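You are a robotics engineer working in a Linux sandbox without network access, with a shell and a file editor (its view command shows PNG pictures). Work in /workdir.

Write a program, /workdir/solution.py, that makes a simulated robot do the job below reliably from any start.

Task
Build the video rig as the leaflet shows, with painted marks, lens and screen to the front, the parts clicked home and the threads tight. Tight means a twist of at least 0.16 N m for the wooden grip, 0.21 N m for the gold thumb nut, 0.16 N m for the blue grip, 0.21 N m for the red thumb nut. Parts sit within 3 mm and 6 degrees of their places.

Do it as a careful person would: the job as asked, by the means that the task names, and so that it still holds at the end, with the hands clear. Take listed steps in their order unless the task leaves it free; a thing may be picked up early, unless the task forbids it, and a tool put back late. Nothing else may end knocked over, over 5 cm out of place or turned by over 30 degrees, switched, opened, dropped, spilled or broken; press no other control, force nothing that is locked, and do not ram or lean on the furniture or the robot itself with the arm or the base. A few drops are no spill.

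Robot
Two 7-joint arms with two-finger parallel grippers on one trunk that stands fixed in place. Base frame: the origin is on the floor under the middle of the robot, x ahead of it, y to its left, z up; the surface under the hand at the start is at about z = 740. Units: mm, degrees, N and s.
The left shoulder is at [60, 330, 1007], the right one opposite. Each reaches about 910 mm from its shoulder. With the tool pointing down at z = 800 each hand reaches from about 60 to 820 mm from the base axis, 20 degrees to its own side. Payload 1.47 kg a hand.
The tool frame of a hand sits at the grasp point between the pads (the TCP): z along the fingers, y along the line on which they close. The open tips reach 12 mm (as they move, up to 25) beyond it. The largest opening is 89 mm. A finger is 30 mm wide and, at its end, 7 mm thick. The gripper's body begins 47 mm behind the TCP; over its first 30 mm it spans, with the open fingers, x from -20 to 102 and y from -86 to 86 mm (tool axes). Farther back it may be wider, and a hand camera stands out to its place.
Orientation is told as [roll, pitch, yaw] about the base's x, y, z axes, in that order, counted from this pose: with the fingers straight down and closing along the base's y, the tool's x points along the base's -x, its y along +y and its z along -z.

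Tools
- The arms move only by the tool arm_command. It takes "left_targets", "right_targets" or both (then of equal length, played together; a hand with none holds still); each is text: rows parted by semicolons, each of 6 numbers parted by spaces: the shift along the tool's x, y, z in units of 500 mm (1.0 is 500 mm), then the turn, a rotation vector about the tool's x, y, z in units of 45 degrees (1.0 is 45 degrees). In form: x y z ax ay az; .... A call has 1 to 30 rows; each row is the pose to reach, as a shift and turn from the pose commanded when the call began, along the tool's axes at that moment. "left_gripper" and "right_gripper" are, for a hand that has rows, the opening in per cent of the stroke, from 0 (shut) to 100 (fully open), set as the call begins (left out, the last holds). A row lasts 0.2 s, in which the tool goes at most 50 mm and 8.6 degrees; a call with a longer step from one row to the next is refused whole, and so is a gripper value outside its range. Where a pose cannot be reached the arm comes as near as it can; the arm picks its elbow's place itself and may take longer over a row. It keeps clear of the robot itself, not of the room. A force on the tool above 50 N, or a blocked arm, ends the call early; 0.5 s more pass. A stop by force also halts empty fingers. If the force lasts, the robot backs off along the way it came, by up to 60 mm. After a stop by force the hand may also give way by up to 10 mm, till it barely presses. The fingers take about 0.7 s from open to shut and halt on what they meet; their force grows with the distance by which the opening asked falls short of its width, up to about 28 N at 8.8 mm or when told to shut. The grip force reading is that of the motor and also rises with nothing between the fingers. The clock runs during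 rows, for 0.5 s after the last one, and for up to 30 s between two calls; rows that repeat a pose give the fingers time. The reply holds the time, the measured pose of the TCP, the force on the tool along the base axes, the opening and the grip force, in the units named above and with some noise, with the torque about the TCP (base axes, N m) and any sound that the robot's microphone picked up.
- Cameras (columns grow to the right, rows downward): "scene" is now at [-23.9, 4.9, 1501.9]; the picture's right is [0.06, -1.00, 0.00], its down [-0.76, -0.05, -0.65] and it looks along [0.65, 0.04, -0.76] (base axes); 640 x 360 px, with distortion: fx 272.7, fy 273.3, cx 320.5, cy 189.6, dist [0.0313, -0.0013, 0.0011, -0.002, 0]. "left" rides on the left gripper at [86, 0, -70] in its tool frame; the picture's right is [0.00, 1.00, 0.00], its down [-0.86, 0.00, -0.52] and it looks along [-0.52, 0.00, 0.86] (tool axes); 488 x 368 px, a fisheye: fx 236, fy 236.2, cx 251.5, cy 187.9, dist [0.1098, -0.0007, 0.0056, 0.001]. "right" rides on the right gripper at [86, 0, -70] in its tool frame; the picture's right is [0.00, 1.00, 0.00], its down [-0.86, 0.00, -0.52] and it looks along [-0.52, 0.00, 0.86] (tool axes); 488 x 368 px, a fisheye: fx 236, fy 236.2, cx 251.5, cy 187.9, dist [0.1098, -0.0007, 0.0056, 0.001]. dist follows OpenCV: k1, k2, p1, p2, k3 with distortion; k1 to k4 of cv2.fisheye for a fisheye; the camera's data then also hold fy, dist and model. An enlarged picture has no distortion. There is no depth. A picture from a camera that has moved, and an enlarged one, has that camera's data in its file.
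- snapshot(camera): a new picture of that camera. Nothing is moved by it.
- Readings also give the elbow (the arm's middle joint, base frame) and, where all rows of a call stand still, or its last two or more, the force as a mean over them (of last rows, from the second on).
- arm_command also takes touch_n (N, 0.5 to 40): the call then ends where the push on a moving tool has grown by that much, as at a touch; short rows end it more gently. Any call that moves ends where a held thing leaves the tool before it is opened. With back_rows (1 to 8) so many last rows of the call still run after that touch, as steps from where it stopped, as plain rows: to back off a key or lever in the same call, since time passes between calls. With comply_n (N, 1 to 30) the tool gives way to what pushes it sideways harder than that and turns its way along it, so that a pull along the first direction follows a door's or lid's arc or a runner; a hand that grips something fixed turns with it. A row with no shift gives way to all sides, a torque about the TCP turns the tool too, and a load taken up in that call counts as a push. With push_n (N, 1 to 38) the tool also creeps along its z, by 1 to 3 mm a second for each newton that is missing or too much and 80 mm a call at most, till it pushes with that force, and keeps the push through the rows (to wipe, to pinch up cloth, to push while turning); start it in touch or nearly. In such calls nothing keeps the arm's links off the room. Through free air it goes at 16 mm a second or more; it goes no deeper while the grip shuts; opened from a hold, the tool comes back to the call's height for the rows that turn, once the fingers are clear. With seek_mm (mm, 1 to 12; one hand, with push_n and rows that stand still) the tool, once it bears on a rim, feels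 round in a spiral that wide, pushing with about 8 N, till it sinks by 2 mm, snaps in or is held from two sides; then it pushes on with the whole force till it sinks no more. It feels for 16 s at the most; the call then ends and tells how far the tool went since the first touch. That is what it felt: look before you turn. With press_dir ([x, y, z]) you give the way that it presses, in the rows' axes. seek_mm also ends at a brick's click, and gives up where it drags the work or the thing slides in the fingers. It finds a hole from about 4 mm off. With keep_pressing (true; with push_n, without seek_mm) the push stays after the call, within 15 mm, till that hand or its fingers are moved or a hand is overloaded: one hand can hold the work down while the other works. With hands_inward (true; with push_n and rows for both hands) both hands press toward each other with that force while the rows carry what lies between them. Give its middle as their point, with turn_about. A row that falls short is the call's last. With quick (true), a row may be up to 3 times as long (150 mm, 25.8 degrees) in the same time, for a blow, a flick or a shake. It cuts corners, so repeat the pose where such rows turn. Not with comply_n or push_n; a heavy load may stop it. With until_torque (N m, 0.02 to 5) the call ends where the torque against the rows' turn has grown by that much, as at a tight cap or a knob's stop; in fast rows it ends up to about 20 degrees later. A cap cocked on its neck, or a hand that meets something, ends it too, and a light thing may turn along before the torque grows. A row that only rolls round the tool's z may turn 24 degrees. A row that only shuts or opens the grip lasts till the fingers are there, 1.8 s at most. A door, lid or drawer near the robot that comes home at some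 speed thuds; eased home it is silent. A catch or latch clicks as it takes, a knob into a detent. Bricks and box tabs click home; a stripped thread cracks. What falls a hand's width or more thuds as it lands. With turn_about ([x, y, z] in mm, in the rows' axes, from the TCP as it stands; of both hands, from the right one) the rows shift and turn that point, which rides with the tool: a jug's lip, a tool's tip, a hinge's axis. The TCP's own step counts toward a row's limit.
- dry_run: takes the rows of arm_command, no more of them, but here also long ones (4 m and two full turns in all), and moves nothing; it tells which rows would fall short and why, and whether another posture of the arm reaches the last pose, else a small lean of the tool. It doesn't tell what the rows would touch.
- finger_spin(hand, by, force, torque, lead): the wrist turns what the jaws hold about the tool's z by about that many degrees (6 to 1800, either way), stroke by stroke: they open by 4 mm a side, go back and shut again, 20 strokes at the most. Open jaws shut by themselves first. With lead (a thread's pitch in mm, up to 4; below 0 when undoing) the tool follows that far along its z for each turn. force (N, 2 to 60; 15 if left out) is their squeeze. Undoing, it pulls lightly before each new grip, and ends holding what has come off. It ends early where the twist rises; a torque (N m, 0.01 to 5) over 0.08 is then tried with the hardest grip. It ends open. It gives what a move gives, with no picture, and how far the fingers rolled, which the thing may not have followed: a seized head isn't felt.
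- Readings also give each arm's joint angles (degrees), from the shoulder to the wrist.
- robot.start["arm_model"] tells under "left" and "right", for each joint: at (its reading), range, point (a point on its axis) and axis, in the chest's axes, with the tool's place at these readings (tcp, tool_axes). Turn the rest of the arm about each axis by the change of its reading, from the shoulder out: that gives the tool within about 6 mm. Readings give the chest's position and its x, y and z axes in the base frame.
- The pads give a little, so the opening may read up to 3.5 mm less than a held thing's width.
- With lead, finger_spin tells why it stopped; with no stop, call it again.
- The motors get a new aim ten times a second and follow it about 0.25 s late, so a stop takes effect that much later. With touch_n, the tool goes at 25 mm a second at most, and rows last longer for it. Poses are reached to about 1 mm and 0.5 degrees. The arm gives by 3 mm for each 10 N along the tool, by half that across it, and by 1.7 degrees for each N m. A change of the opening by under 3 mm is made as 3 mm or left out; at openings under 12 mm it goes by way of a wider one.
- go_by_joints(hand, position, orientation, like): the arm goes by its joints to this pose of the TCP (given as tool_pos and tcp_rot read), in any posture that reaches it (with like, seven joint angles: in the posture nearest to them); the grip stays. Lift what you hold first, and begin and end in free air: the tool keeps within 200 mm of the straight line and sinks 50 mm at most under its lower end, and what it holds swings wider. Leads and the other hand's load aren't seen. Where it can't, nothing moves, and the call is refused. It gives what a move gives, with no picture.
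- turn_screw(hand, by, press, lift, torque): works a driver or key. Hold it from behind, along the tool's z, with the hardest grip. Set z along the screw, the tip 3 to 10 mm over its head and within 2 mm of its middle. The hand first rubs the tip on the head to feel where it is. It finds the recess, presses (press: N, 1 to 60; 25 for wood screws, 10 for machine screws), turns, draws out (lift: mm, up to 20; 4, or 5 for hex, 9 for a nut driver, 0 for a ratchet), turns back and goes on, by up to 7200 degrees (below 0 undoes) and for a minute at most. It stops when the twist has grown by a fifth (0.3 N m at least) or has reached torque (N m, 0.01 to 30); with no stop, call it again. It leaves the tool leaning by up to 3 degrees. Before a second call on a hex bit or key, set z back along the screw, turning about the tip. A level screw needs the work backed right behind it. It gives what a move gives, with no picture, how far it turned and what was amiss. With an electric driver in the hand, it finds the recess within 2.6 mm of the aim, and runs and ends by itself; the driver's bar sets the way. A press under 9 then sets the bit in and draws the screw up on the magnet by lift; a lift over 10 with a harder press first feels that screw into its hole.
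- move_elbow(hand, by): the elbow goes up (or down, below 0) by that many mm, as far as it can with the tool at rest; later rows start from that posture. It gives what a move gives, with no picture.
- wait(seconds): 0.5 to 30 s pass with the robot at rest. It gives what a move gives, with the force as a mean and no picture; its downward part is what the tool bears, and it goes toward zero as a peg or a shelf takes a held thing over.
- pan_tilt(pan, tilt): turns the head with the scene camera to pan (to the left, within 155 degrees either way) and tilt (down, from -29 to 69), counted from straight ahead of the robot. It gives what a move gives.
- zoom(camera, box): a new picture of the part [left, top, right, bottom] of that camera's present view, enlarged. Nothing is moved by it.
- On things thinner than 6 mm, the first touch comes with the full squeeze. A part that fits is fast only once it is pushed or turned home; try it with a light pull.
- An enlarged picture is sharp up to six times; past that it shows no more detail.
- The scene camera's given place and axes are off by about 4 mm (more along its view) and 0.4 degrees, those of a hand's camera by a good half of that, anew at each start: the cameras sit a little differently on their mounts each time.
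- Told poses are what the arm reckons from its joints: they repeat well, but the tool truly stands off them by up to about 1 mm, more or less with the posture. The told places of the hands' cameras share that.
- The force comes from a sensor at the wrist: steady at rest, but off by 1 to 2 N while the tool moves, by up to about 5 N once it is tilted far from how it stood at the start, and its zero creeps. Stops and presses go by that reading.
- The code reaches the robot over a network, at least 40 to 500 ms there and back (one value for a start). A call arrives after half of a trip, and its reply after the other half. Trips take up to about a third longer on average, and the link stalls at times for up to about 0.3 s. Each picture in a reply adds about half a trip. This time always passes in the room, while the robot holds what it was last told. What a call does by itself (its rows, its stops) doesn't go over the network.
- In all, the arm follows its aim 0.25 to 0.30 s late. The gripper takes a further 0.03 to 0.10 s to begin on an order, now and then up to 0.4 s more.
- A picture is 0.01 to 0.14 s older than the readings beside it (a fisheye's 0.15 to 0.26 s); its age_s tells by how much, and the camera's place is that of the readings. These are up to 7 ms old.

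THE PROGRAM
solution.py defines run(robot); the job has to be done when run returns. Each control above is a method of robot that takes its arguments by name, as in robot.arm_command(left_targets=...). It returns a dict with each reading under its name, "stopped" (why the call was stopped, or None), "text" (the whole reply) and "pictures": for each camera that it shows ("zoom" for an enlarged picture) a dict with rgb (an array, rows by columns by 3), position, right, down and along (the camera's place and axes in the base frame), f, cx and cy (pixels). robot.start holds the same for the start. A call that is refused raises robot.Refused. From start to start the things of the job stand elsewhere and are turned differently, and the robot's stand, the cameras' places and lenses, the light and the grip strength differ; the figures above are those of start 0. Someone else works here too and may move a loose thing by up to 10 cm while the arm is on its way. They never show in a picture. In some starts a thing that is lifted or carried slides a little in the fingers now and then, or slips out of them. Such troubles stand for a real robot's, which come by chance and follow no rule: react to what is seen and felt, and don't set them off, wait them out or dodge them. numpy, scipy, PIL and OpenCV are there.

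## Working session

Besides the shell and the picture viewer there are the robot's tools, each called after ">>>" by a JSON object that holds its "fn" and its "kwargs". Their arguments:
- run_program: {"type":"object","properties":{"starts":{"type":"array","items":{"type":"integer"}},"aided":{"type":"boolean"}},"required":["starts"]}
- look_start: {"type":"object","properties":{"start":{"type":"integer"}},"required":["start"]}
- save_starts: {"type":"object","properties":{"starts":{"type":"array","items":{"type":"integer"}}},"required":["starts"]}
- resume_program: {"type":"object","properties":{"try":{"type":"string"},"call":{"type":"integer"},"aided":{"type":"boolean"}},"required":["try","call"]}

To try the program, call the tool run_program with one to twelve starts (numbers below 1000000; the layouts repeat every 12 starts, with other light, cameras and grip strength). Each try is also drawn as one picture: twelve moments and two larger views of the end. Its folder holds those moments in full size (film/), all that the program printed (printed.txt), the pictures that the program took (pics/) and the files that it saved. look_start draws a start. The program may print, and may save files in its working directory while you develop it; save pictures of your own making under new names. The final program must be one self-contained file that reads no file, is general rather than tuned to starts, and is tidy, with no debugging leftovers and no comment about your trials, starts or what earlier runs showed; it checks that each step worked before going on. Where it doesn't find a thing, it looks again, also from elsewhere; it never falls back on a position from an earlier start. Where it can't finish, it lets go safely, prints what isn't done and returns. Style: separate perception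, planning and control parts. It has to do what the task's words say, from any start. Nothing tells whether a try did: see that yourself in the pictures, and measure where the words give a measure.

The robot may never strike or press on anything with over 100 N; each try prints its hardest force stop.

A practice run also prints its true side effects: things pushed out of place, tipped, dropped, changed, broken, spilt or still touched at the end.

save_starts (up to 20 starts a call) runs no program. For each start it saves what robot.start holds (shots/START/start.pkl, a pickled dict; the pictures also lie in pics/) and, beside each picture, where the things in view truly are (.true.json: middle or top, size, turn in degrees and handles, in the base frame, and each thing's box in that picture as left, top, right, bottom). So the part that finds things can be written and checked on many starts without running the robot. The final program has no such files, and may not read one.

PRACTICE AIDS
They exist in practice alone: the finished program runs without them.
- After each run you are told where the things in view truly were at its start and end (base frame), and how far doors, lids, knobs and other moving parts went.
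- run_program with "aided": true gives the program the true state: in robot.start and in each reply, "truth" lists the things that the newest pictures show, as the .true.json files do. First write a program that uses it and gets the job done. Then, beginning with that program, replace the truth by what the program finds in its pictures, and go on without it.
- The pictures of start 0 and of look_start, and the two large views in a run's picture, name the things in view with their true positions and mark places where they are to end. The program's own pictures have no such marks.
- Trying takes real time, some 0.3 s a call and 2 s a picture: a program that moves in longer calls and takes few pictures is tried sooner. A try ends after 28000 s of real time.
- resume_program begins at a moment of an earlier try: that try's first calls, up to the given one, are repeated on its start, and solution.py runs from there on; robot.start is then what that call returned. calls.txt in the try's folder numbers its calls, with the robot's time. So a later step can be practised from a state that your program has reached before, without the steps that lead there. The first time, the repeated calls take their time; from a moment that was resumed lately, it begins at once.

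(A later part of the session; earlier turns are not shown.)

```bash
cd /workdir && cat src/e_finding.py
```

```text
# ======================================================================================================
# Perception: finding things
# ======================================================================================================

# Brightness, redness and blueness on a log scale; then how much brightness, saturation and hue vary.
COLOURS = {
    "mat": (-0.42, -0.33, -0.14, 0.3, 0.07, 0.05), "wood": (-0.02, 0.17, -0.32, 0.25, 0.07, 0.04),
    "red": (-1.05, 1.3, -0.24, 0.45, 0.33, 0.12), "orange": (-0.54, 0.54, -0.88, 0.35, 0.2, 0.08),
    "yellow": (-0.65, 0.27, -1.35, 0.4, 0.33, 0.09), "gold": (-0.45, 0.22, -1.08, 0.4, 0.25, 0.07),
    "purple": (-0.6, 0.31, 0.66, 0.35, 0.16, 0.07), "blue": (-0.65, -0.58, 0.52, 0.35, 0.15, 0.09),
    "teal": (-0.4, -0.85, 0.0, 0.35, 0.16, 0.06), "lime": (-0.38, -0.33, -0.97, 0.35, 0.25, 0.1),
    "brown": (-0.8, 0.31, -0.35, 0.33, 0.12, 0.05), "black": (-1.35, 0.0, -0.08, 0.35, 0.11, 0.11),
    "grey": (-0.68, -0.04, 0.02, 0.3, 0.05, 0.04), "metal": (-0.2, -0.03, 0.01, 0.45, 0.04, 0.04),
    "steel": (0.15, -0.04, 0.0, 0.33, 0.04, 0.04), "white": (0.08, -0.02, -0.06, 0.3, 0.04, 0.04),
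    "stand": (-0.3, 0.12, -0.33, 0.35, 0.07, 0.07), "screen": (-0.72, -0.22, 0.11, 0.3, 0.13, 0.05),
    "leds": (-0.07, 0.04, -0.29, 0.35, 0.2, 0.06),
}
TONE_AXES = np.array([[1 / 3, 1, 0], [1 / 3, -1, -1], [1 / 3, 0, 1]], np.float32)
DIRECTIONS = sphere(90)


class Evidence:
    """A picture's colours and edges, less what the known things in it account for."""

    def __init__(self, picture, ground=None, known=()):
        self.picture = picture
        self.tones = self._balanced(cv2.GaussianBlur(picture.rgb.astype(np.float32), (0, 0), 0.7), picture.free)
        self.maps = {None: np.zeros(picture.free.shape, np.int8)}
        mat, wood = self.distance("mat"), self.distance("wood")
        self.wooden, self.stands = wood < 12, np.zeros_like(picture.free)
        if ground is not None:
            on_mat = picture.outline([ground.mat(-2)])
            mat[~picture.outline([ground.mat(2)])], wood[on_mat] = 99, 99
            stands = on_mat & (self.distance("stand") < np.minimum(np.minimum(self.distance("brown"), mat), 8))
            self.stands = cv2.morphologyEx(stands.view(np.uint8), cv2.MORPH_OPEN, np.ones((3, 3))) > 0
            picture.free = picture.free & (cv2.dilate(self.stands.view(np.uint8), np.ones((5, 5))) == 0)
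        self.open = picture.free.copy()
        self.open[[0, -1]] = self.open[:, [0, -1]] = False
        self.novelty = np.minimum(np.minimum(mat, wood), 25).astype(np.float16)     # how unlike the ground
        for thing in known:
            self.claim(thing)

    @staticmethod
    def _balanced(rgb, free):
        """Takes exposure and colour cast out, going by the mat, the table and neutral things."""
        references = np.array([COLOURS[name][:3] for name in ("mat", "wood", "steel")])
        sample, gain = rgb[::7, ::7][free[::7, ::7]], np.full(3, 1 / 130)
        for spread in (0.2, 0.15, 0.1, 0.07):
            misses = (np.log(sample * gain + 0.07) @ TONE_AXES)[:, None] - references
            weights = np.exp(-0.5 * np.sum(misses[..., 1:] ** 2, -1) / spread ** 2)[..., None]
            weights = weights * [[1, 1, 1], [1, 1, 1], [0.02, 0.3, 0.3]]
            gain = gain / np.exp((weights * misses).sum((0, 1)) / (weights.sum((0, 1)) + 10) @ np.linalg.inv(TONE_AXES))
        return (np.log(rgb * gain.astype(np.float32) + 0.07) @ TONE_AXES).astype(np.float16)

    def distance(self, colour, where=..., tint=0.0):
        """The squared distance of pixels from a colour, in units of its spread; tint allows for coloured light."""
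        mean, spread = np.reshape(COLOURS[colour], (2, 3))
        a, b = unit(mean[1:])
        axes = np.array([[1, 0, 0], [0, a, -b], [0, b, a]]) / np.maximum(spread, tint)
        scaled = (self.tones[where] - np.float32(mean)) @ axes.astype(np.float32)
        return np.einsum("...i,...i", scaled, scaled)

    def likeness(self, colour):
        """From -100 to 100 for each pixel: is it of this colour, and not just the ground?"""
        if colour not in self.maps:
            novelty = self.novelty.astype(np.float32)
            least = np.clip(5 * novelty - 150, -100, -35)       # something else may just stand in front
            self.maps[colour] = np.clip(20 * (np.minimum(novelty, 13) - self.distance(colour)), least, 100).astype(np.int8)
        return self.maps[colour]

    @cached_property
    def edges(self):
        """The nearby edges of each pixel, as a complex number with twice their angle."""
        smooth = self.picture.smooth
        gx, gy = (cv2.Sobel(smooth, cv2.CV_32F, *order, scale=0.25) for order in ((1, 0), (0, 1)))
        doubled = np.dstack([(gy * gy - gx * gx).sum(2), -2 * (gx * gy).sum(2)])
        power = np.linalg.norm(doubled, axis=2)
        grain = cv2.erode(self.wooden.view(np.uint8), np.ones((5, 5)))
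        ridge = (power > 0.6 * cv2.dilate(power, np.ones((3, 3)))) & (grain == 0)
        doubled *= (ridge * np.clip((np.sqrt(power) - 0.25) / 0.7, 0, 1) / (power + 1e-6))[..., None]
        doubled = 2.2 * cv2.GaussianBlur(doubled, (0, 0), 1.8)
        return (doubled / np.maximum(np.linalg.norm(doubled, axis=2, keepdims=True), 1)).view(np.complex64)[..., 0]

    def claim(self, thing):
        """Closes the pixels that show this thing."""
        pixel, grain = self.picture.project(thing.middle)
        if self.picture.inside(pixel, -1.3 * thing.part.shape.radius / grain):
            where = self.picture.outline(thing.bodies, 1.0)
            colours = set(thing.part.shape.colours) - {None} | ({"metal", "black"} if thing.part is LEAFLET else set())
            where[where] = np.min([self.distance(colour, where) for colour in colours], 0) < 16
            self.open &= cv2.morphologyEx(where.view(np.uint8), cv2.MORPH_CLOSE, np.ones((5, 5))) == 0

    def count_as_ground(self, plate):
        """Takes the base plate's steel for one more colour of the ground, on which things may lie."""
        where = self.picture.outline(plate.bodies, 1.0)
        self.novelty[where] = np.minimum(self.novelty[where], self.distance("steel", where))
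        where = self.picture.outline(plate.bodies[1:], 1.0)
        self.open[where] &= self.distance("black", where) > 16

    def from_above(self, image, xs, ys, z):
        """An image of the picture's size, read at the points of a grid; zero outside."""
        pixels = self.picture.project(np.dstack([*np.meshgrid(xs, ys, indexing="ij"), np.broadcast_to(z, (len(xs), len(ys)))]))[0]
        return cv2.remap(image.astype(np.float32), pixels.astype(np.float32), None, cv2.INTER_LINEAR)


@dataclass
class Ground:
    """The table and the mat on it."""
    level: float
    centre: np.ndarray
    axes: np.ndarray
    half: np.ndarray

    def inside_mat(self, points):
        """How far inside the mat's edge the points are."""
        return (self.half - np.abs((points[..., :2] - self.centre) @ self.axes)).min(-1)

    def height(self, points, radius=0.0):
        """The least height within this radius of each point."""
        return self.level + MAT_THICKNESS * (self.inside_mat(points) > radius)

    def clearance(self, part, poses):
        """How far above the ground a part is in these poses."""
        points = apply(poses, feet(part))
        return (points[..., 2] - self.height(points)).min(-1)

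    def settled(self, part, poses):
        return shifted(poses, np.multiply.outer(-self.clearance(part, poses), Z))

    def mat(self, margin=0.0):
        flat = self.centre + np.array(list(itertools.product((-1, 1), repeat=2))) * (self.half + margin) @ self.axes.T
        return np.c_[flat, np.full(4, self.level + MAT_THICKNESS)]


class Relief(Ground):
    """The ground with the tops of things on it, given as points."""
    PITCH = 4.0

    def __init__(self, ground, points):
        super().__init__(ground.level, ground.centre, ground.axes, ground.half)
        self.origin = points[:, :2].min(0) - 1.5 * self.PITCH
        cells = ((points[:, :2] - self.origin) / self.PITCH).astype(int)
        self.tops = np.zeros(cells.max(0) + 2)
        np.maximum.at(self.tops, tuple(cells.T), points[:, 2])

    def height(self, points, radius=0.0):
        cells = np.clip((points[..., :2] - self.origin) / self.PITCH, 0, np.subtract(self.tops.shape, 1)).astype(int)
        return np.maximum(super().height(points, radius), self.tops[cells[..., 0], cells[..., 1]])


def find_ground(views, level):
    xs, ys = np.arange(250, 1050, 2.0), np.arange(-800, 800, 2.0)
    votes = sum(view.from_above(np.where(view.distance("mat") < 10, 1, -0.6) * view.open, xs, ys, level + MAT_THICKNESS)
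                for view in views)
    green = cv2.morphologyEx((votes > 0.3).view(np.uint8), cv2.MORPH_OPEN, np.ones((4, 4)))
    count, labels, stats, _ = cv2.connectedComponentsWithStats(cv2.dilate(green, np.ones((15, 15))))
    if count < 2:
        raise Trouble("the mat is not in view")
    i, j = np.nonzero(green * (labels == 1 + stats[1:, cv2.CC_STAT_AREA].argmax()))
    points = np.c_[xs[i], ys[j]]
    axes = rot(cv2.minAreaRect(points.astype(np.float32))[2] * Z)[:2, :2]
    low, high = np.percentile(points @ axes, [0.15, 99.85], axis=0)
    return Ground(level, axes @ (low + high) / 2, axes, (high - low) / 2 + 1)


@lru_cache(None)
def feet(part):
    shape = part.shape
    return np.vstack([shape.vertices[ConvexHull(shape.vertices).vertices][:64], thinned(shape.skin, 50)])


@lru_cache(None)
def looks(part):
    """For each direction of view: points on its faces and lines, their colours and directions, and their weights."""
    shape, table, count = part.shape, [], 72 if part.shape.radius < 100 else 160
    names = list(dict.fromkeys(shape.colours))
    for direction in DIRECTIONS:
        points, piece, area = shape.surface(frame_along(direction), shape.radius / 14, painted=True)
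        index, lengths = shape.visible_edges(shape.middle + (400 + shape.radius) * direction, 250)
        faces, lines = (np.random.default_rng(0).choice(n, count, replace=n < count) for n in (len(points), len(index)))
        along = shape.edge_along[index]
        lengths = lengths * np.linalg.norm(np.cross(along, direction), axis=1)
        table.append((np.vstack([points[faces], shape.edge_points[index][lines]]),
                      [names.index(shape.colours[i]) for i in piece[faces]], along[lines],
                      area * len(points) / count, lengths[lines] * len(index) / count))
    points, colours, along, areas, lengths = (np.array(column) for column in zip(*table))
    return points.astype(np.float32), names, colours, along.astype(np.float32), areas, lengths


def agreement(part, poses, views):
    """For each pose: the area (mm2) and the length of lines (mm) that agree with the views, and those in view."""
    points, names, colours, along, areas, lengths = looks(part)
    count, sums = colours.shape[1], np.zeros((4, len(poses)))
    for view in views:
        picture = view.picture
        pixel, grain = picture.project(apply(poses, part.shape.middle[None])[:, 0])
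        near = np.nonzero(picture.inside(pixel, -(part.shape.radius / grain)[:, None]))[0]
        if not len(near):
            continue
        local = (inv(picture.pose) @ poses[near]).astype(np.float32)
        middle = apply(local, part.shape.middle[None])[:, 0]
        k = np.argmin(np.einsum("nij,ni->nj", local[:, :3, :3], middle) @ DIRECTIONS.T, axis=1)
        q = apply(local, points[k])
        scale = picture.f / np.maximum(q[..., 2], 5)
        u, v = (np.clip(q[..., i] * scale + picture.centre[i] + 0.5, 0, picture.size[i] - 1).astype(int) for i in (0, 1))
        at = v * picture.size[0] + u
        shown = view.open.take(at)
        alike = np.zeros((len(near), count))
        for index, name in enumerate(names):
            own = colours[k] == index
            alike[own] = view.likeness(name).take(at[:, :count][own]) / 100
        flat = local[:, :2, :3] - (middle[:, :2] / middle[:, 2:])[..., None].astype(np.float32) * local[:, 2:3, :3]
        heading = np.ascontiguousarray(along[k] @ flat.swapaxes(1, 2)).view(np.complex64)[..., 0] + np.float32(1e-6)
        lined = (view.edges.take(at[:, count:]) * heading.conj() / heading).real
        faces = shown[:, :count] * areas[k, None] * np.not_equal(names, None)[colours[k]]
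        lines = shown[:, count:] * lengths[k]
        sums[:, near] += [(faces * alike).sum(1), (lines * lined).sum(1), faces.sum(1), lines.sum(1)]
    return sums


def nearest_face(part, poses):
    """The part's own direction that would point down if it lay as it can, and how far the poses lean from that."""
    downs = np.vstack([part.spins[:, :3, :3] @ down for down, _ in part.faces])
    leans = angle(-poses[..., 2, None, :3], downs)
    return downs[leans.argmin(-1)], leans.min(-1)


def merits(part, poses, views, ground):
    """How well poses explain the views, less a toll for floating, sinking and leaning."""
    area, length, _, lines = agreement(part, poses, views)
    merit = area / (0.2 * part.shape.radius + 2)
    merit += np.abs(merit) * (np.clip(length / (lines + 1), 0, 1) - 0.6) + length - 0.1 * lines
    lift = ground.clearance(part, poses)
    toll = np.minimum(0.02 * np.maximum(lift, -3 * lift - 3), 0.2 + 0.004 * np.abs(lift))
    toll += np.minimum(0.006 * nearest_face(part, poses)[1], 0.15) + 0.05 * (poses[:, 2, 2] < 0.9)
    return merit - np.abs(merit) * toll


def likely_places(part, views, ground, height, region, count):
    """The middles of the patches of the part's colours, supposing that they are this high above the ground."""
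    xs, ys = (np.arange(low, high, 4.0) for low, high in region)
    colours, uses = np.unique(looks(part)[2], return_counts=True)
    names = [looks(part)[1][c] for c in colours[uses > 0.15 * uses.sum()]]
    z = np.maximum(ground.height(np.dstack(np.meshgrid(xs, ys, indexing="ij"))), ground.level + MAT_THICKNESS) + height
    votes, cover = 0, 0.5
    for view in views:
        alike = np.max([view.likeness(name) for name in names], 0).clip(0) * view.open
        votes, cover = votes + view.from_above(alike, xs, ys, z), cover + view.from_above(view.open, xs, ys, z)
    blur = max(np.median(part.shape.high - part.shape.low), min(part.shape.radius, 60)) / 12
    votes = (votes / cover) ** 1.5
    votes = cv2.GaussianBlur(votes, (0, 0), blur) - 0.8 * cv2.GaussianBlur(votes, (0, 0), 2.5 * blur)
    i, j = np.nonzero((votes == cv2.dilate(votes, np.ones((7, 7)))) & (votes > max(8, 0.12 * votes.max())))
    return [(xs[i[k]], ys[j[k]], 0) for k in np.argsort(-votes[i, j])[:count]]


def tried_poses(part, views, ground, place, down, scatter):
    """(merit, pose) pairs from trying a way to lie at every turn, round a place."""
    shape, count = part.shape, 12 * int(16 + 0.4 * part.shape.radius)
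    R = rot(np.outer(np.arange(count) * 360 / count, Z)) @ rot(aligning(down, -Z))
    anchors = shape.middle + np.random.default_rng(0).normal(0, 1.5 + scatter * (shape.high - shape.low), (count, 3))
    poses = ground.settled(part, pose(place - np.einsum("nij,nj->ni", R, anchors), R))
    merit = merits(part, poses, views, ground).reshape(12, -1)
    return list(zip(merit.max(1), poses.reshape(12, -1, 4, 4)[np.arange(12), merit.argmax(1)]))


def rough_poses(part, views, ground, region):
    """The same for every way to lie and every likely place in the region."""
    shape, places, rated = part.shape, {}, []
    for down, _ in part.faces:
        height = 12 * round(((shape.vertices - shape.middle) @ down).max() / 12)
        if height not in places:
            places[height] = likely_places(part, views, ground, height, region, 6)
        for place in places[height]:
            rated += tried_poses(part, views, ground, place, down, 0.12)
    return rated


def grid_poses(part, views, ground, region, step, yaws):
    """(merit, pose) pairs from trying an upright thing all over a region."""
    grid = np.array(list(itertools.product(*(np.arange(low, high + 1, step) for low, high in region), [0], yaws)))
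    poses = ground.settled(part, pose(grid[:, :3], rot(np.outer(grid[:, 3], Z))))
    merit = merits(part, poses, views, ground)
    return [(merit[i], poses[i]) for i in np.argsort(-merit)[:200]]


def polished(part, rated, views, ground, seeds=30, keep=4):
    """The few poses that explain the views best, bred from the rated ones."""
    random, shape, brood = np.random.default_rng(0), part.shape, 36
    reach = min(1, 60 / shape.radius)
    scale = np.r_[1.5 + 0.04 * (shape.high - shape.low), reach * np.array([0, 0, 8] if part.fixed else [7, 7, 8])]
    best = distinct(part, rated, seeds, 22)

    def moved(parents, steps):
        parents = np.broadcast_to(parents, steps.shape[:-1] + (4, 4)).reshape(-1, 4, 4)
        steps = steps.reshape(-1, 6)
        poses = turned(parents @ pose(steps[:, :3]), steps[:, 3:], apply(parents, shape.middle[None])[:, 0])
        lift = ground.clearance(part, poses)
        poses = shifted(poses, np.outer(np.where(part.fixed | (lift < 3), -lift, -1), Z))
        return poses, merits(part, poses, views, ground)

    for size in (1, 1, 0.8, 0.7, 0.6, 0.45, 0.35, 0.25) if best else ():
        parents = np.array([T for _, T in best])
        steps = random.normal(0, size, (len(best), brood, 6)) * scale
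        steps[:, ::3, 3:5] = 0
        poses, merit = moved(parents[:, None], steps)
        order = np.argsort(-merit.reshape(-1, brood), axis=1)
        blends, blend_merit = moved(parents, np.take_along_axis(steps, order[:, :5, None], 1).mean(1))
        first = order[:, 0] + brood * np.arange(len(best))
        families = zip(best, zip(merit[first], poses[first]), zip(blend_merit, blends))
        best = distinct(part, [max(family, key=lambda pair: pair[0]) for family in families], int(keep + 0.7 * seeds * size ** 2), 15)
    return [T for merit, T in best[:keep] if merit > 0.6 * best[0][0]]


def distinct(part, rated, most, degrees):
    """The best of (merit, pose) pairs, leaving out those that lie near a better one."""
    kept, centred = [], pose(part.shape.middle)
    for merit, T in sorted(rated, key=lambda pair: -pair[0]):
        if kept:
            apart, turn = gap(np.array([K for _, K in kept])[:, None] @ part.spins @ centred, T @ centred)
            if ((apart < 4 + 0.15 * part.shape.radius) & (turn < degrees)).any():
                continue
        kept.append((merit, T))
        if len(kept) == most:
            break
    return kept


def mark_shown(thing, views, others=()):
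    """From -1 to 1: do the views show the part's mark where this pose has it? 0 if none of them would."""
    part = thing.part
    if part.mark is None:
        return 0.0
    limits, colour, share = part.mark
    grid = np.array(list(itertools.product(*(np.linspace(a[0], a[-1], 12 if len(a) > 1 else 1) for a in limits))))
    body = max(set(part.shape.colours) - {None, colour}, key=part.shape.colours.count)
    total, weight = 0.0, 0.5
    for T, view in itertools.product(thing.pose @ part.spins, views):
        picture, points, normal = view.picture, apply(T, grid), T[:3, :3] @ part.mark_normal
        slant = angle(picture.eye - points[0], normal)
        seen = picture.shows(points) & (slant < 70)
        seen[seen] = unhidden(points[seen] + 0.3 * normal, picture.eye, [thing, *others])
        if seen.mean() > 0.3:
            pixels, grain = picture.project(points[seen])
            where = tuple(np.round(pixels).astype(int).T[::-1])
            if colour:
                found = np.mean(view.distance(colour, where, 0.15) < view.distance(body, where, 0.15))
            else:
                tones = view.tones[where].astype(float)
                found = np.mean(np.linalg.norm(tones - np.median(tones, 0), axis=1) > 0.22)
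            trust = seen.mean() * np.cos(np.radians(slant)) / grain.mean()
            total, weight = total + trust * np.clip(3 * found / share - 1, -1, 1), weight + trust
    return total / weight


def refine(thing, pictures, ground, others, spread=1.0, reaches=(3, 2, 1.3, 0.8)):
    """Fits a loose thing to the pictures; if it then lies about flat on even ground, it is made to lie flat."""
    part = thing.part
    turn = spread * min(8, 300 / part.shape.radius)
    guess = Guess([thing], [4 * spread, 4 * spread, 2.5 * spread, turn, turn, turn])
    if not part.fixed:
        fit_edges([guess], pictures, others, reaches)
    down, leaning = nearest_face(part, guess.pose)
    flat = ground.settled(part, turned(guess.pose, aligning(guess.pose[:3, :3] @ down, -Z), guess.things[0].middle))
    under = apply(flat, feet(part))
    even = np.ptp(ground.height(under)) < 0.7
    if part.fixed or even and np.abs(under - apply(guess.pose, feet(part)))[:, 2].max() < 2.2 and leaning < 5:
        guess = Guess([Thing(part, flat)], [3 * spread, 3 * spread, 0.5, 0.2, 0.2, turn])
        fit_edges([guess], pictures, others, reaches if part.fixed else reaches[-2:])
    return guess


@dataclass(eq=False)
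class Sighting:
    thing: Thing
    merit: float
    quality: float      # near 1 if colours and lines agree throughout
    area: float         # how much of its colours was in view


def overlaps(thing, others):
    """Whether a thing would take up the room of another."""
    points = thinned(thing.skin, 150)
    return any(np.mean(other.part.shape.distance(apply(inv(other.pose), points)) < -2) > 0.1 for other in others
               if np.linalg.norm(other.middle - thing.middle) < other.part.shape.radius + thing.part.shape.radius)


def showing(thing, views):
    return [view for view in views if view.picture.shows(thinned(thing.skin, 20)).any()]


def sighting_at(part, T, views, ground, known, spread=1.5):
    """The sighting that a fit from this pose leads to, or None if that is no good."""
    views = showing(Thing(part, T), views)
    guess = refine(Thing(part, T), [view.picture for view in views], ground, known, spread, (5, 4, 3, 2, 1.3, 0.8))
    area, _, faces, _ = agreement(part, guess.pose[None], views)[:, 0]
    quality = 0.6 * guess.support + 0.4 * area / max(faces, 1.0)
    if quality < 0.35 or overlaps(guess.things[0], known):
        return None
    merit = merits(part, guess.pose[None], views, ground)[0] + guess.seen * (guess.support - 0.4)
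    return Sighting(guess.things[0], merit + 0.15 * abs(merit) * mark_shown(guess.things[0], views, known), quality, area)


def best_sighting(part, poses, views, ground, known):
    return max(filter(None, (sighting_at(part, T, views, ground, known) for T in poses)), key=lambda s: s.merit, default=None)


def find(part, views, ground, known, region):
    """The best sighting of a loose part in the region, or None."""
    return best_sighting(part, polished(part, rough_poses(part, views, ground, region), views, ground), views, ground, known)


def reconsider(thing, views, ground, known, favour=1.0):
    """The best sighting of a part where this one lies, among all the ways in which it could lie there."""
    part, views = thing.part, showing(thing, views)
    rated = [pair for down in [down for down, _ in part.faces] + list(sphere(12))
             for pair in tried_poses(part, views, ground, thing.middle, down, 0.04)]
    best = best_sighting(part, polished(part, rated, views, ground, 70, 6), views, ground, known)
    kept = sighting_at(part, thing.pose, views, ground, known)
    if kept and (best is None or favour * kept.merit > best.merit):
        best = kept
    if best and part.lookalikes:
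        poses = best.thing.pose @ part.lookalikes
        poses = shifted(poses, np.outer(ground.clearance(part, best.thing.pose) - ground.clearance(part, poses), Z))
        other = best_sighting(part, poses[np.argsort(-merits(part, poses, views, ground))[:3]], views, ground, known)
        if other and other.merit > best.merit * (favour if best is kept else 1):
            best = other
    return best


def find_upright(part, views, ground, known, region):
    """The same for a big thing that stands upright and faces the robot."""
    rated = grid_poses(part, views, ground, region, 14, range(-30, 31, 10))
    return best_sighting(part, polished(part, rated, views, ground), views, ground, known)


def find_all(parts, views, ground, known, region):
    """Finds several parts, the surest first, so that none is mistaken for another one of its colour."""
    found, sightings, fresh = [], dict.fromkeys(parts), set()
    while sightings:
        best = max(filter(None, sightings.values()), key=lambda s: s.quality + 0.15 * np.log(max(s.merit, 1)), default=None)
        doubtful = [part for part in sightings if part not in fresh]
        if best is not None:
            area, _, faces, _ = agreement(best.thing.part, best.thing.pose[None], views)[:, 0]
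            changed = abs(area - best.area) > 0.1 * faces or best.quality < 0.55
            doubtful = [part for part in doubtful if part is best.thing.part and changed]
        for part in doubtful:
            sightings[part] = find(part, views, ground, [*known, *found], region)
        fresh.update(doubtful)
        if doubtful:
            continue
        if best is None:
            break
        del sightings[best.thing.part]
        fresh.clear()
        best = reconsider(best.thing, views, ground, [*known, *found]) or best
        best.thing.pictures = tuple(view.picture for view in showing(best.thing, views))
        found.append(best.thing)
        for view in views:
            view.claim(best.thing)
    return found


def find_clutter(views, ground, known, region, pitch=3.0):
    """Points on the stands, and on any unknown thing: where no view shows the ground and some show something else."""
    xs, ys = (np.arange(low, high, pitch) for low, high in region)
    grid = np.dstack(np.meshgrid(xs, ys, indexing="ij"))
    floor, stands, strangers, points = ground.height(grid), True, True, []
    for height in (5, 10, 15, 23, 33, 45, 59, 75):
        counts = 0
        for view in views:
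            layers = np.dstack([view.open & (view.novelty <= 16), view.open & (view.novelty > 16), view.stands])
            on_table, on_mat = (view.from_above(layers, xs, ys, ground.level + height + extra) for extra in (0, MAT_THICKNESS))
            counts = counts + (np.where((floor > ground.level)[..., None], on_mat, on_table) > 0.6)
        bare, strange, wooden = np.moveaxis(counts, 2, 0)
        stands = stands & (bare == 0) & (wooden > 0) & (height < 16) & (ground.inside_mat(grid) > 3)
        stands &= cv2.blur(stands.astype(np.float32), (3, 3)) > 0.3
        strangers = strangers & (bare == 0) & (strange > 1)
        strangers = cv2.morphologyEx(strangers.view(np.uint8), cv2.MORPH_OPEN, np.ones((5, 5))) > 0
        points.append(np.c_[grid[stands | strangers], floor[stands | strangers] + height])
    points = np.vstack(points)
    for thing in known:
        points = points[thing.part.shape.distance(apply(inv(thing.pose), points)) > 3]
    return points


def around(point, radius):
    return (point[0] - radius, point[0] + radius), (point[1] - radius, point[1] + radius)


def plate_in(picture, ground, rough):
    """The base plate's pose as this one picture has it, or None."""
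    guesses = []
    rated = grid_poses(PLATE, [Evidence(picture)], ground, around(rough.pose[:3, 3], 24), 2, rotvec(rough.pose[:3, :3])[2:])
    for _, T in distinct(PLATE, rated, 1, 10) + rated[10:50:20]:
        guesses.append(Guess([Thing(PLATE, T)], [8, 8, 8, 0.7, 0.7, 2]))
        fit_edges(guesses[-1:], [picture], reaches=(6, 5, 4, 3, 2, 1.3, 1, 0.8), sway=0.01)
    best = max(guesses, key=lambda guess: guess.support * guess.seen)
    return best.pose if best.support > 0.6 and best.seen > 900 else None


def calibrate(sightings, level):
    """From (picture, plate pose in it) pairs: the plate's pose, and how each camera really sits on its mount."""
    cameras = ("scene",) + HANDS
    first = sightings[-1][1]

    def unpack(x):
        plate = pose((*(first[:2, 3] + x[:2]), level + MAT_THICKNESS + x[2]), rot(x[3] * Z))
        return plate, {c: pose(m[:3], rot(m[3:])) for c, m in zip(cameras, x[4:].reshape(3, 6))}

    def misses(x):
        plate, mounts = unpack(x)
        result = [x / [50, 50, 1.2, 200, 4, 4, 8, 0.4, 0.4, 0.4, *[2.5, 2.5, 5, 0.25, 0.25, 0.25] * 2]]
        for picture, seen in sightings:
            a, b = inv(picture.pose) @ seen, inv(picture.told @ mounts[picture.camera]) @ plate
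            ray = unit(a[:3, 3])
            miss = np.r_[(a - b)[:3, 3] @ frame_along(ray), rotvec(a[:3, :3] @ b[:3, :3].T) @ frame_along(ray)]
            result.append(miss / ([0.2, 0.2, 2, 0.25, 0.25, 0.05] if picture.camera == "scene" else [0.4, 0.4, 0.6, 0.15, 0.15, 0.12]))
        return np.concatenate(result)

    start = np.r_[0, 0, 0, rotvec(first[:3, :3])[2], np.zeros(18)]
    return unpack(least_squares(misses, start, loss="soft_l1", f_scale=2).x)
```

```bash
cd /workdir && cat tl.py; P=runs/024_start20/pics; python3 tl.py 0.75 3 $P/1511_zoom.png $P/1514_zoom.png $P/1523_zoom.png $P/1526_zoom.png $P/1530_zoom.png $P/1541_zoom.png; cp v/a.jpg v/b.jpg; ls runs/024_start21/ov | awk -F_ '$1>=1720 && $1<=1870' | tr '\n' ' '; awk '$1>=1720 && $1<=1860' runs/024_start21/log.txt | grep -v "^[0-9]*    [lr] " | cut -c1-150 | head -30
```

```text
import sys,cv2,numpy as np
# tl.py scale cols files...  -> v/a.jpg
s=float(sys.argv[1]);c=int(sys.argv[2]);ims=[cv2.resize(cv2.imread(f),None,fx=s,fy=s,interpolation=cv2.INTER_AREA if s<1 else cv2.INTER_CUBIC) for f in sys.argv[3:]]
H=max(i.shape[0] for i in ims);W=max(i.shape[1] for i in ims)
ims=[np.pad(i,((0,H-i.shape[0]),(0,W-i.shape[1]),(0,0))) for i in ims];ims+=[ims[0]*0]*(-len(ims)%c)
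cv2.imwrite('v/a.jpg',np.vstack([np.hstack(ims[i:i+c]) for i in range(0,len(ims),c)]),[1,90])
1748_pair.jpg 1757_seat.jpg 1768_pair.jpg 1781_pair.jpg 1785_look.jpg 1800_look.jpg 1815_look.jpg 1830_look.jpg 1845_look.jpg 1860_look.jpg 1722 TROUBLE forced drop diffuser (773.4 -256.1 967.7)
1724 TROUBLE in go : it slipped out of the fingers
1735  atseat diffuser sup 0.59 col 0.64 err(-151.5 377.2 168.9) [748.0, 810.0]
1748  rig True (596.2 119.7 749.0) -0.2 err(0.2 -0.3 1.5)
1748  atseat diffuser sup 0.55 col 0.60 err(-151.7 376.3 168.9) [748.0, 810.0]
1748  pair seat-nominal (-0.7 -0.0 0.2) (-0.0 0.0 -0.1) held-seat (-2.5 -0.3 0.3) (0.0 2.7 -0.1)
1748  INSPECT diffuser fast False (2.5 0.3 2.7)
1750  press at (623.8 119.6 1004.2)
1755  pressed -15.8 clicks 9
1757  rig True (596.1 120.0 749.0) -0.4 err(0.1 -0.0 1.5)
1757  atseat diffuser NONE  [748.0, 810.0]
1768  rig True (596.2 119.4 749.0) -0.2 err(0.2 -0.6 1.5)
1768  atseat diffuser sup 0.56 col 0.63 err(-153.9 376.0 170.7) [748.0, 810.0]
1768  pair seat-nominal (-0.9 -0.0 0.3) (-0.0 -0.1 -0.2) held-seat (-4.4 -0.3 2.2) (0.1 2.1 -0.2)
1768  INSPECT diffuser fast False (4.4 2.2 2.2)
1768  INSPECT diffuser fast False (4.4 2.2 2.2)
1781  rig True (596.5 119.8 749.0) -0.2 err(0.5 -0.2 1.5)
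1781  atseat diffuser sup 0.60 col 0.64 err(-154.9 374.3 170.5) [748.0, 810.0]
1781  pair seat-nominal (-1.2 -0.1 0.3) (-0.1 -0.1 -0.2) held-seat (-4.4 -2.9 2.2) (-0.0 2.2 -0.1)
1781  INSPECT diffuser fast False (5.3 2.2 2.2)
1781 PLAN diffuser left x 3.9 lean 2/0 final cost 1.6 centre (0.0 0.0 58.5)
1785  recheck NONE 
1796  atseat diffuser sup 0.64 col 0.67 err(-155.1 371.7 171.2) [748.0, 810.0]
1796 PLAN diffuser left x 3.9 lean 2/0 final cost 1.6 centre (0.0 0.0 58.5)
1800  recheck NONE 
1811  atseat diffuser sup 0.64 col 0.67 err(-155.3 371.7 171.1) [748.0, 810.0]
1811 PLAN diffuser left x 3.9 lean 2/0 final cost 1.6 centre (0.0 0.0 58.5)
1815  recheck NONE 
1826  atseat diffuser sup 0.67 col 0.67 err(-155.4 371.6 171.3) [748.0, 810.0]
1826 PLAN diffuser left x 3.9 lean 2/0 final cost 1.6 centre (0.0 0.0 58.5)
```

View /workdir/v/b.jpg

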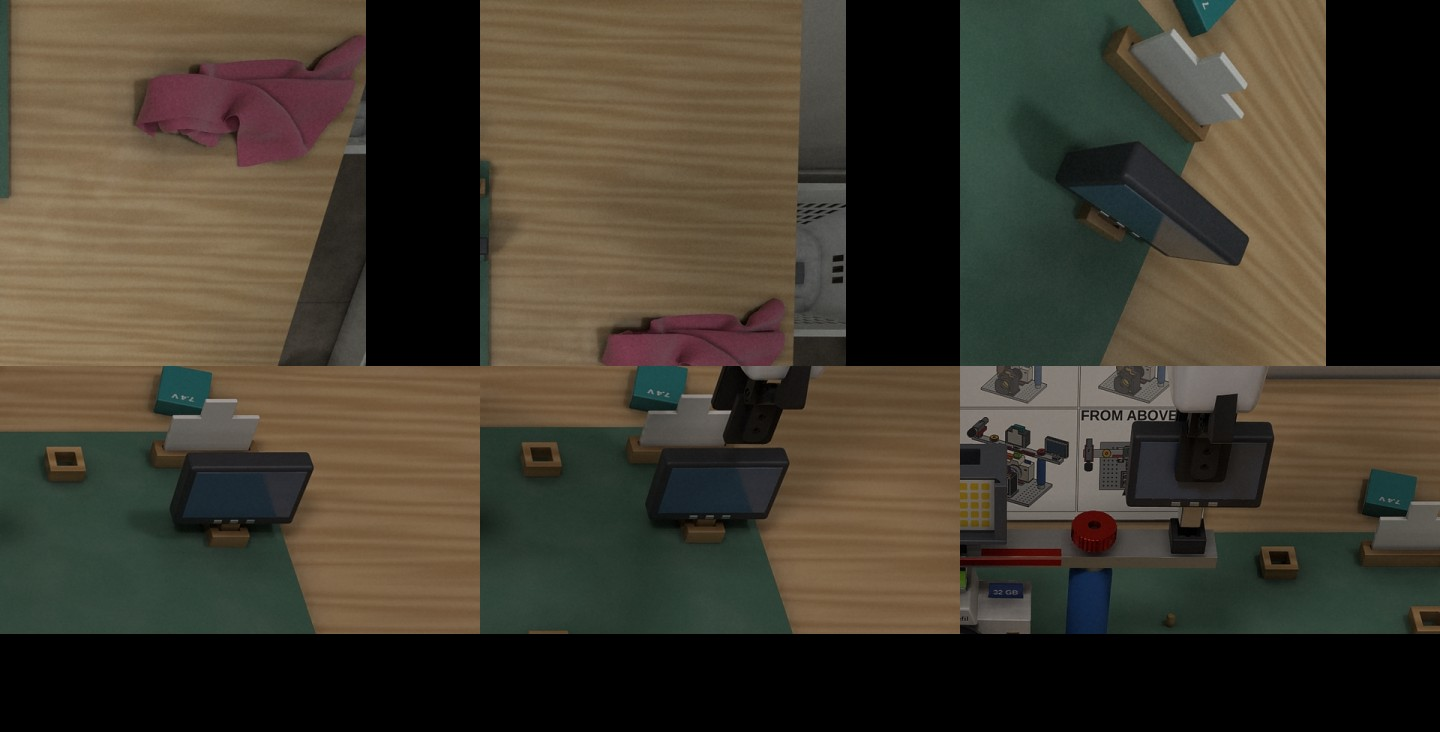

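```bash
cd /workdir && ls runs/024_start20/ov | awk -F_ '$1>=1497 && $1<=1600' | tr '\n' ' '; ls runs/024_start20/pics | tail -2; grep -c . runs/024_start20/calls.txt; sed -n 1495,1502p runs/024_start20/calls.txt | cut -c1-150; O=runs/024_start20/ov; python3 tl.py 0.55 1 $O/1535_look.jpg $O/1564_look.jpg $O/1573_look.jpg runs/024_start21/ov/1785_look.jpg;  cp v/a.jpg v/b.jpg; python3 tl.py 0.9 2 runs/024_start20/film/07*.png runs/024_start21/film/08*.png
```

```text
1510_seat.jpg 1535_look.jpg 1564_look.jpg 1573_look.jpg 1582_seat.jpg 991_zoom.json
991_zoom.png
3331
1495 3177.2 s arm_command
1496 3177.7 s dry_run
1497 3179.6 s arm_command
1498 3179.9 s zoom
1499 3180.4 s dry_run
1500 3186.6 s arm_command
1501 3186.9 s dry_run
1502 3188.0 s arm_command
```

View /workdir/v/b.jpg

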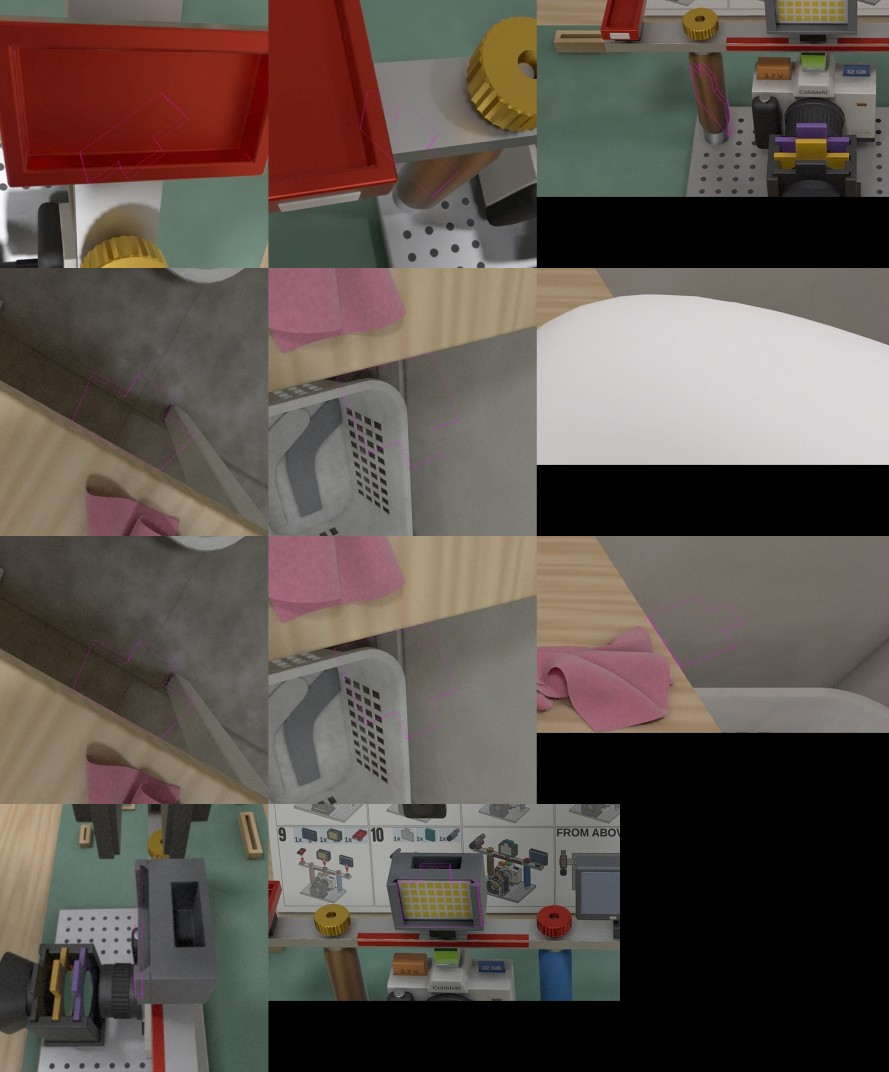

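```bash
cd /workdir && awk '$1>=3085 && $1<=3124' runs/024_start20/log.txt | grep -v "^[0-9]*    [lr] " | cut -c1-150 | head -30; ls runs/024_start20/ov | awk -F_ '$1>=3085 && $1<=3124' | tr '\n' ' '; O=runs/024_start20/ov; python3 tl.py 0.7 1 $(ls $O/* | awk -F/ '{split($4,a,"_"); if(a[1]>=3110 && a[1]<=3124) print}'); cat src/e_tracking.py
```

```text
3106  recheck NONE 
3115  recheck diffus (818.0 -789.4 769.7) up(0.32 -0.90 -0.30) yaw -137 err(37.1 -447.7 -6.8) moved(16.6) v3/2
3115 PLAN diffuser right z 45.0 lean 52/45 HANDOVER cost 10.6 centre (-0.1 -27.5 22.5)
3119  recheck diffus (821.3 -800.6 778.0) up(0.31 -0.44 0.84) yaw -10 err(42.9 -459.4 -5.6) moved(14.3) v2/3
3119 PLAN diffuser right y 23.5 lean 55/30 final cost 5.3 centre (0.1 0.0 56.7)
3123  recheck diffus (824.5 -816.4 771.5) up(-0.31 0.12 0.94) yaw 178 err(44.9 -472.4 -8.8) moved(17.3) v3/2
3123 TROUBLE in plan_transfer : no grasp is free
3123 TROUBLE in plan_drag : no grasp is free, and it cannot be drawn into the open
3123 TROUBLE in plan_transfer : no grasp is free
3123 TROUBLE in plan_drag : no grasp is free, and it cannot be drawn into the open
3123 TROUBLE in plan_transfer : no grasp is free
3123 TROUBLE in plan_drag : no grasp is free, and it cannot be drawn into the open
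3123 FAILED diffuser no grasp is free, and it cannot be drawn into the open
3123 CHECKPOINT 18 t 6158 cpu 1040
3123 ===== teal battery
3106_look.jpg 3115_look.jpg 3119_look.jpg 3123_look.jpg 

# ======================================================================================================
# Perception: keeping track of things
# ======================================================================================================

MARK_UNKNOWN, MARK_INFERRED, MARK_SEEN = range(3)


def recheck(thing, fresh, earlier, ground, others):
    """A loose thing as fresh views show it at about the same place, or None; earlier views help unless it has moved."""
    for views in [fresh + earlier] * bool(earlier) + [fresh]:
        best = reconsider(thing, views, ground, others, 1.12)
        latest = best if views is fresh else best and sighting_at(thing.part, best.thing.pose, fresh, ground, others, 0.4)
        if latest and latest.quality > max(0.5, best.quality - 0.22) and np.less(gap(latest.thing.pose, best.thing.pose), (4, 5)).all():
            return Thing(thing.part, latest.thing.pose, tuple(view.picture for view in showing(latest.thing, views))[:7])
    return None


def facing(thing, views, others):
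    """Of the poses that differ only by the place of its mark, the one that the views bear out; and how sure that is."""
    poses = thing.pose @ thing.part.twins
    shown = np.array([mark_shown(Thing(thing.part, T), views, others) for T in poses])
    best = shown.argmax() if shown.max() > shown[0] + 0.2 else 0
    lead = shown[best] - np.delete(shown, best).max(initial=-1)
    return poses[best], MARK_SEEN if shown[best] > 0.5 else MARK_INFERRED if lead > 0.45 else MARK_UNKNOWN


def colour_areas(thing, views, others):
    """How much of the thing's faces in view has its colours, and how much is in view."""
    shape, areas = thing.part.shape, np.zeros(2)
    for view in views:
        picture = view.picture
        points, piece, area = shape.surface(frame_along(apply(inv(thing.pose), picture.eye) - shape.middle), shape.radius / 16, True)
        points = apply(thing.pose, points)
        seen = picture.shows(points)
        seen[seen] = unhidden(points[seen], picture.eye, others)
        pixels, colours = np.round(picture.project(points[seen])[0]).astype(int), np.array(shape.colours, object)[piece[seen]]
        for colour in set(colours) - {None}:
            own = pixels[colours == colour]
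            areas += area * np.array([np.sum(view.distance(colour, (own[:, 1], own[:, 0]), 0.055) < 16), len(own)])
    return areas


def colours_shown(thing, views, others):
    alike, area = colour_areas(thing, views, others)
    return alike / (area + 10)


def fit_in_hand(thing, tool, views, others):
    """A guess of a held thing, fitted to the views; it may have slid or swung between the pads."""
    part, frame = thing.part, tool @ pose(12 * Z)
    firm, loose, scale = [1.2, 0.4, 1.2, 0.8, 2.5, 0.8], [4, 0.4, 4, 0.8, 6, 0.8], 0.2 * part.shape.radius + 2
    random = np.random.default_rng(0)
    steps = random.normal(0, 1, (2400, 6)) * [4, 0, 4, 0, 11, 0] * random.uniform(0.3, 1.4, (2400, 1))
    steps[::2, :3] -= np.outer(random.uniform(0, 28, 1200), unit(tool[2, :3] * [1, 0, 1]))
    poses = Guess([thing], loose, frame).motion(steps) @ thing.pose
    area, length, _, lines = agreement(part, poses, views)
    likely = [T for _, T in distinct(part, zip(area / scale + length - 0.1 * lines, poses), 4, 6)]
    rated = []
    for favour, spread, T in [(1.12, firm, thing.pose), (1.05, loose, thing.pose)] + [(1.0, loose, T) for T in likely]:
        guess = Guess([Thing(part, T)], spread, frame)
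        fit_edges([guess], [view.picture for view in views], others, (4, 3, 2, 1.3, 0.8))
        alike, area = colour_areas(guess.things[0], views, others)
        merit = favour * ((2.5 * alike - 1.5 * area) / scale + 2 * guess.seen * (guess.support - 0.4))
        rated.append((merit, guess.support + alike / (area + 10), guess))
    best, kept = (max(some, key=lambda rating: rating[0]) for some in (rated, rated[:2]))
    return (kept if kept[1] > best[1] - 0.05 else best)[2]


def fit_rig(scene, pictures, others):
    """Fits the rig as one body, if it is about where it was; tells whether it is."""
    plate, guesses = scene.rig[PLATE].pose, []
    for offset in itertools.product((0, -6, 6), (0, -6, 6), [0]):
        things = [Thing(thing.part, shifted(thing.pose, offset)) for thing in scene.rig.values()]
        guesses.append(Guess(things, [4, 4, 0.3, 0.1, 0.1, 1.5], plate))
        fit_edges(guesses[-1:], pictures, others, (4, 3, 2, 1.3, 0.8))
        if guesses[-1].support > 0.62:
            break
    best = max(guesses, key=lambda guess: guess.support - 0.02 * min(np.linalg.norm(guess.moved[:2]), 6))
    found = best.support > 0.3 + 0.03 * min(np.linalg.norm(best.moved[:2]), 6)
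    if found:
        scene.move_rig(best.pose)
    return found


def fit_pair(held, parent, pictures, others):
    """Fits a guess of a part together with the thing that takes it, so that their relation is exact; returns its seat."""
    seat = parent.pose @ pose(held.things[0].part.seat)
    holder = Guess([parent], [0.8, 0.8, 0.5, 0.3, 0.3, 0.7], seat)
    fit_edges([held, holder], pictures, others, (1.6, 1.2, 0.8, 0.8))
    return holder.pose @ pose(held.things[0].part.seat)


def fit_at_seat(thing, seat, views, others):
    """A guess of a part that was left in this pose at its seat, and may have sunk in; None if it is not seen there."""
    part, rated = thing.part, []
    seats = seat @ part.spins
    seat = seats[gap(seats, thing.pose)[1].argmin()]
    top = np.clip(thing.pose[2, 3] - seat[2, 3], 0, part.entry)
    starts = [shifted(seat, height * Z) for height in np.arange(0, top + 5, 4)] + [thing.pose]
    for favour, spread, T in [(0.05, [0.8, 0.8, 0.6, 1, 1, 1], seat)] + [(0, [1.5, 1.5, 3, 2, 2, 2], T) for T in starts]:
        guess = Guess([Thing(part, T)], spread)
        fit_edges([guess], [view.picture for view in views], others, (3, 2, 1.3, 0.8))
        shown = colours_shown(guess.things[0], views, others)
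        if min(guess.support, shown) > 0.45:
            rated.append((guess.support + shown + favour, guess))
    rating, guess = max(rated, key=lambda pair: pair[0], default=(0, None))
    return guess if rating > 1.1 else None


def misfit(thing, seat):
    """How far a part is beside its seat and above it, and by how many degrees it is turned."""
    part = thing.part
    turn = angle(thing.pose[:3, 2], seat[:3, 2]) if part.turns == ROUND else gap(seat @ part.spins, thing.pose)[1].min()
    return np.linalg.norm(thing.pose[:2, 3] - seat[:2, 3]), thing.pose[2, 3] - seat[2, 3], turn


def in_mouth(thing, seat):
    """Whether a part sits in its seat, so that a push or a turn would drive it home."""
    return np.less(misfit(thing, seat), (3.5, (thing.part.entry + thing.part.travel) / (1 + bool(thing.part.travel)) + 1, 7)).all()


def whole_rig(scene):
    """What has been built so far as one part, in the base plate's frame."""
    back = inv(scene.rig[PLATE].pose)
    return Part("rig", [(apply(back @ thing.pose, points), colour)
                        for thing in scene.rig.values() for points, colour in thing.part.model], fixed=True)
```

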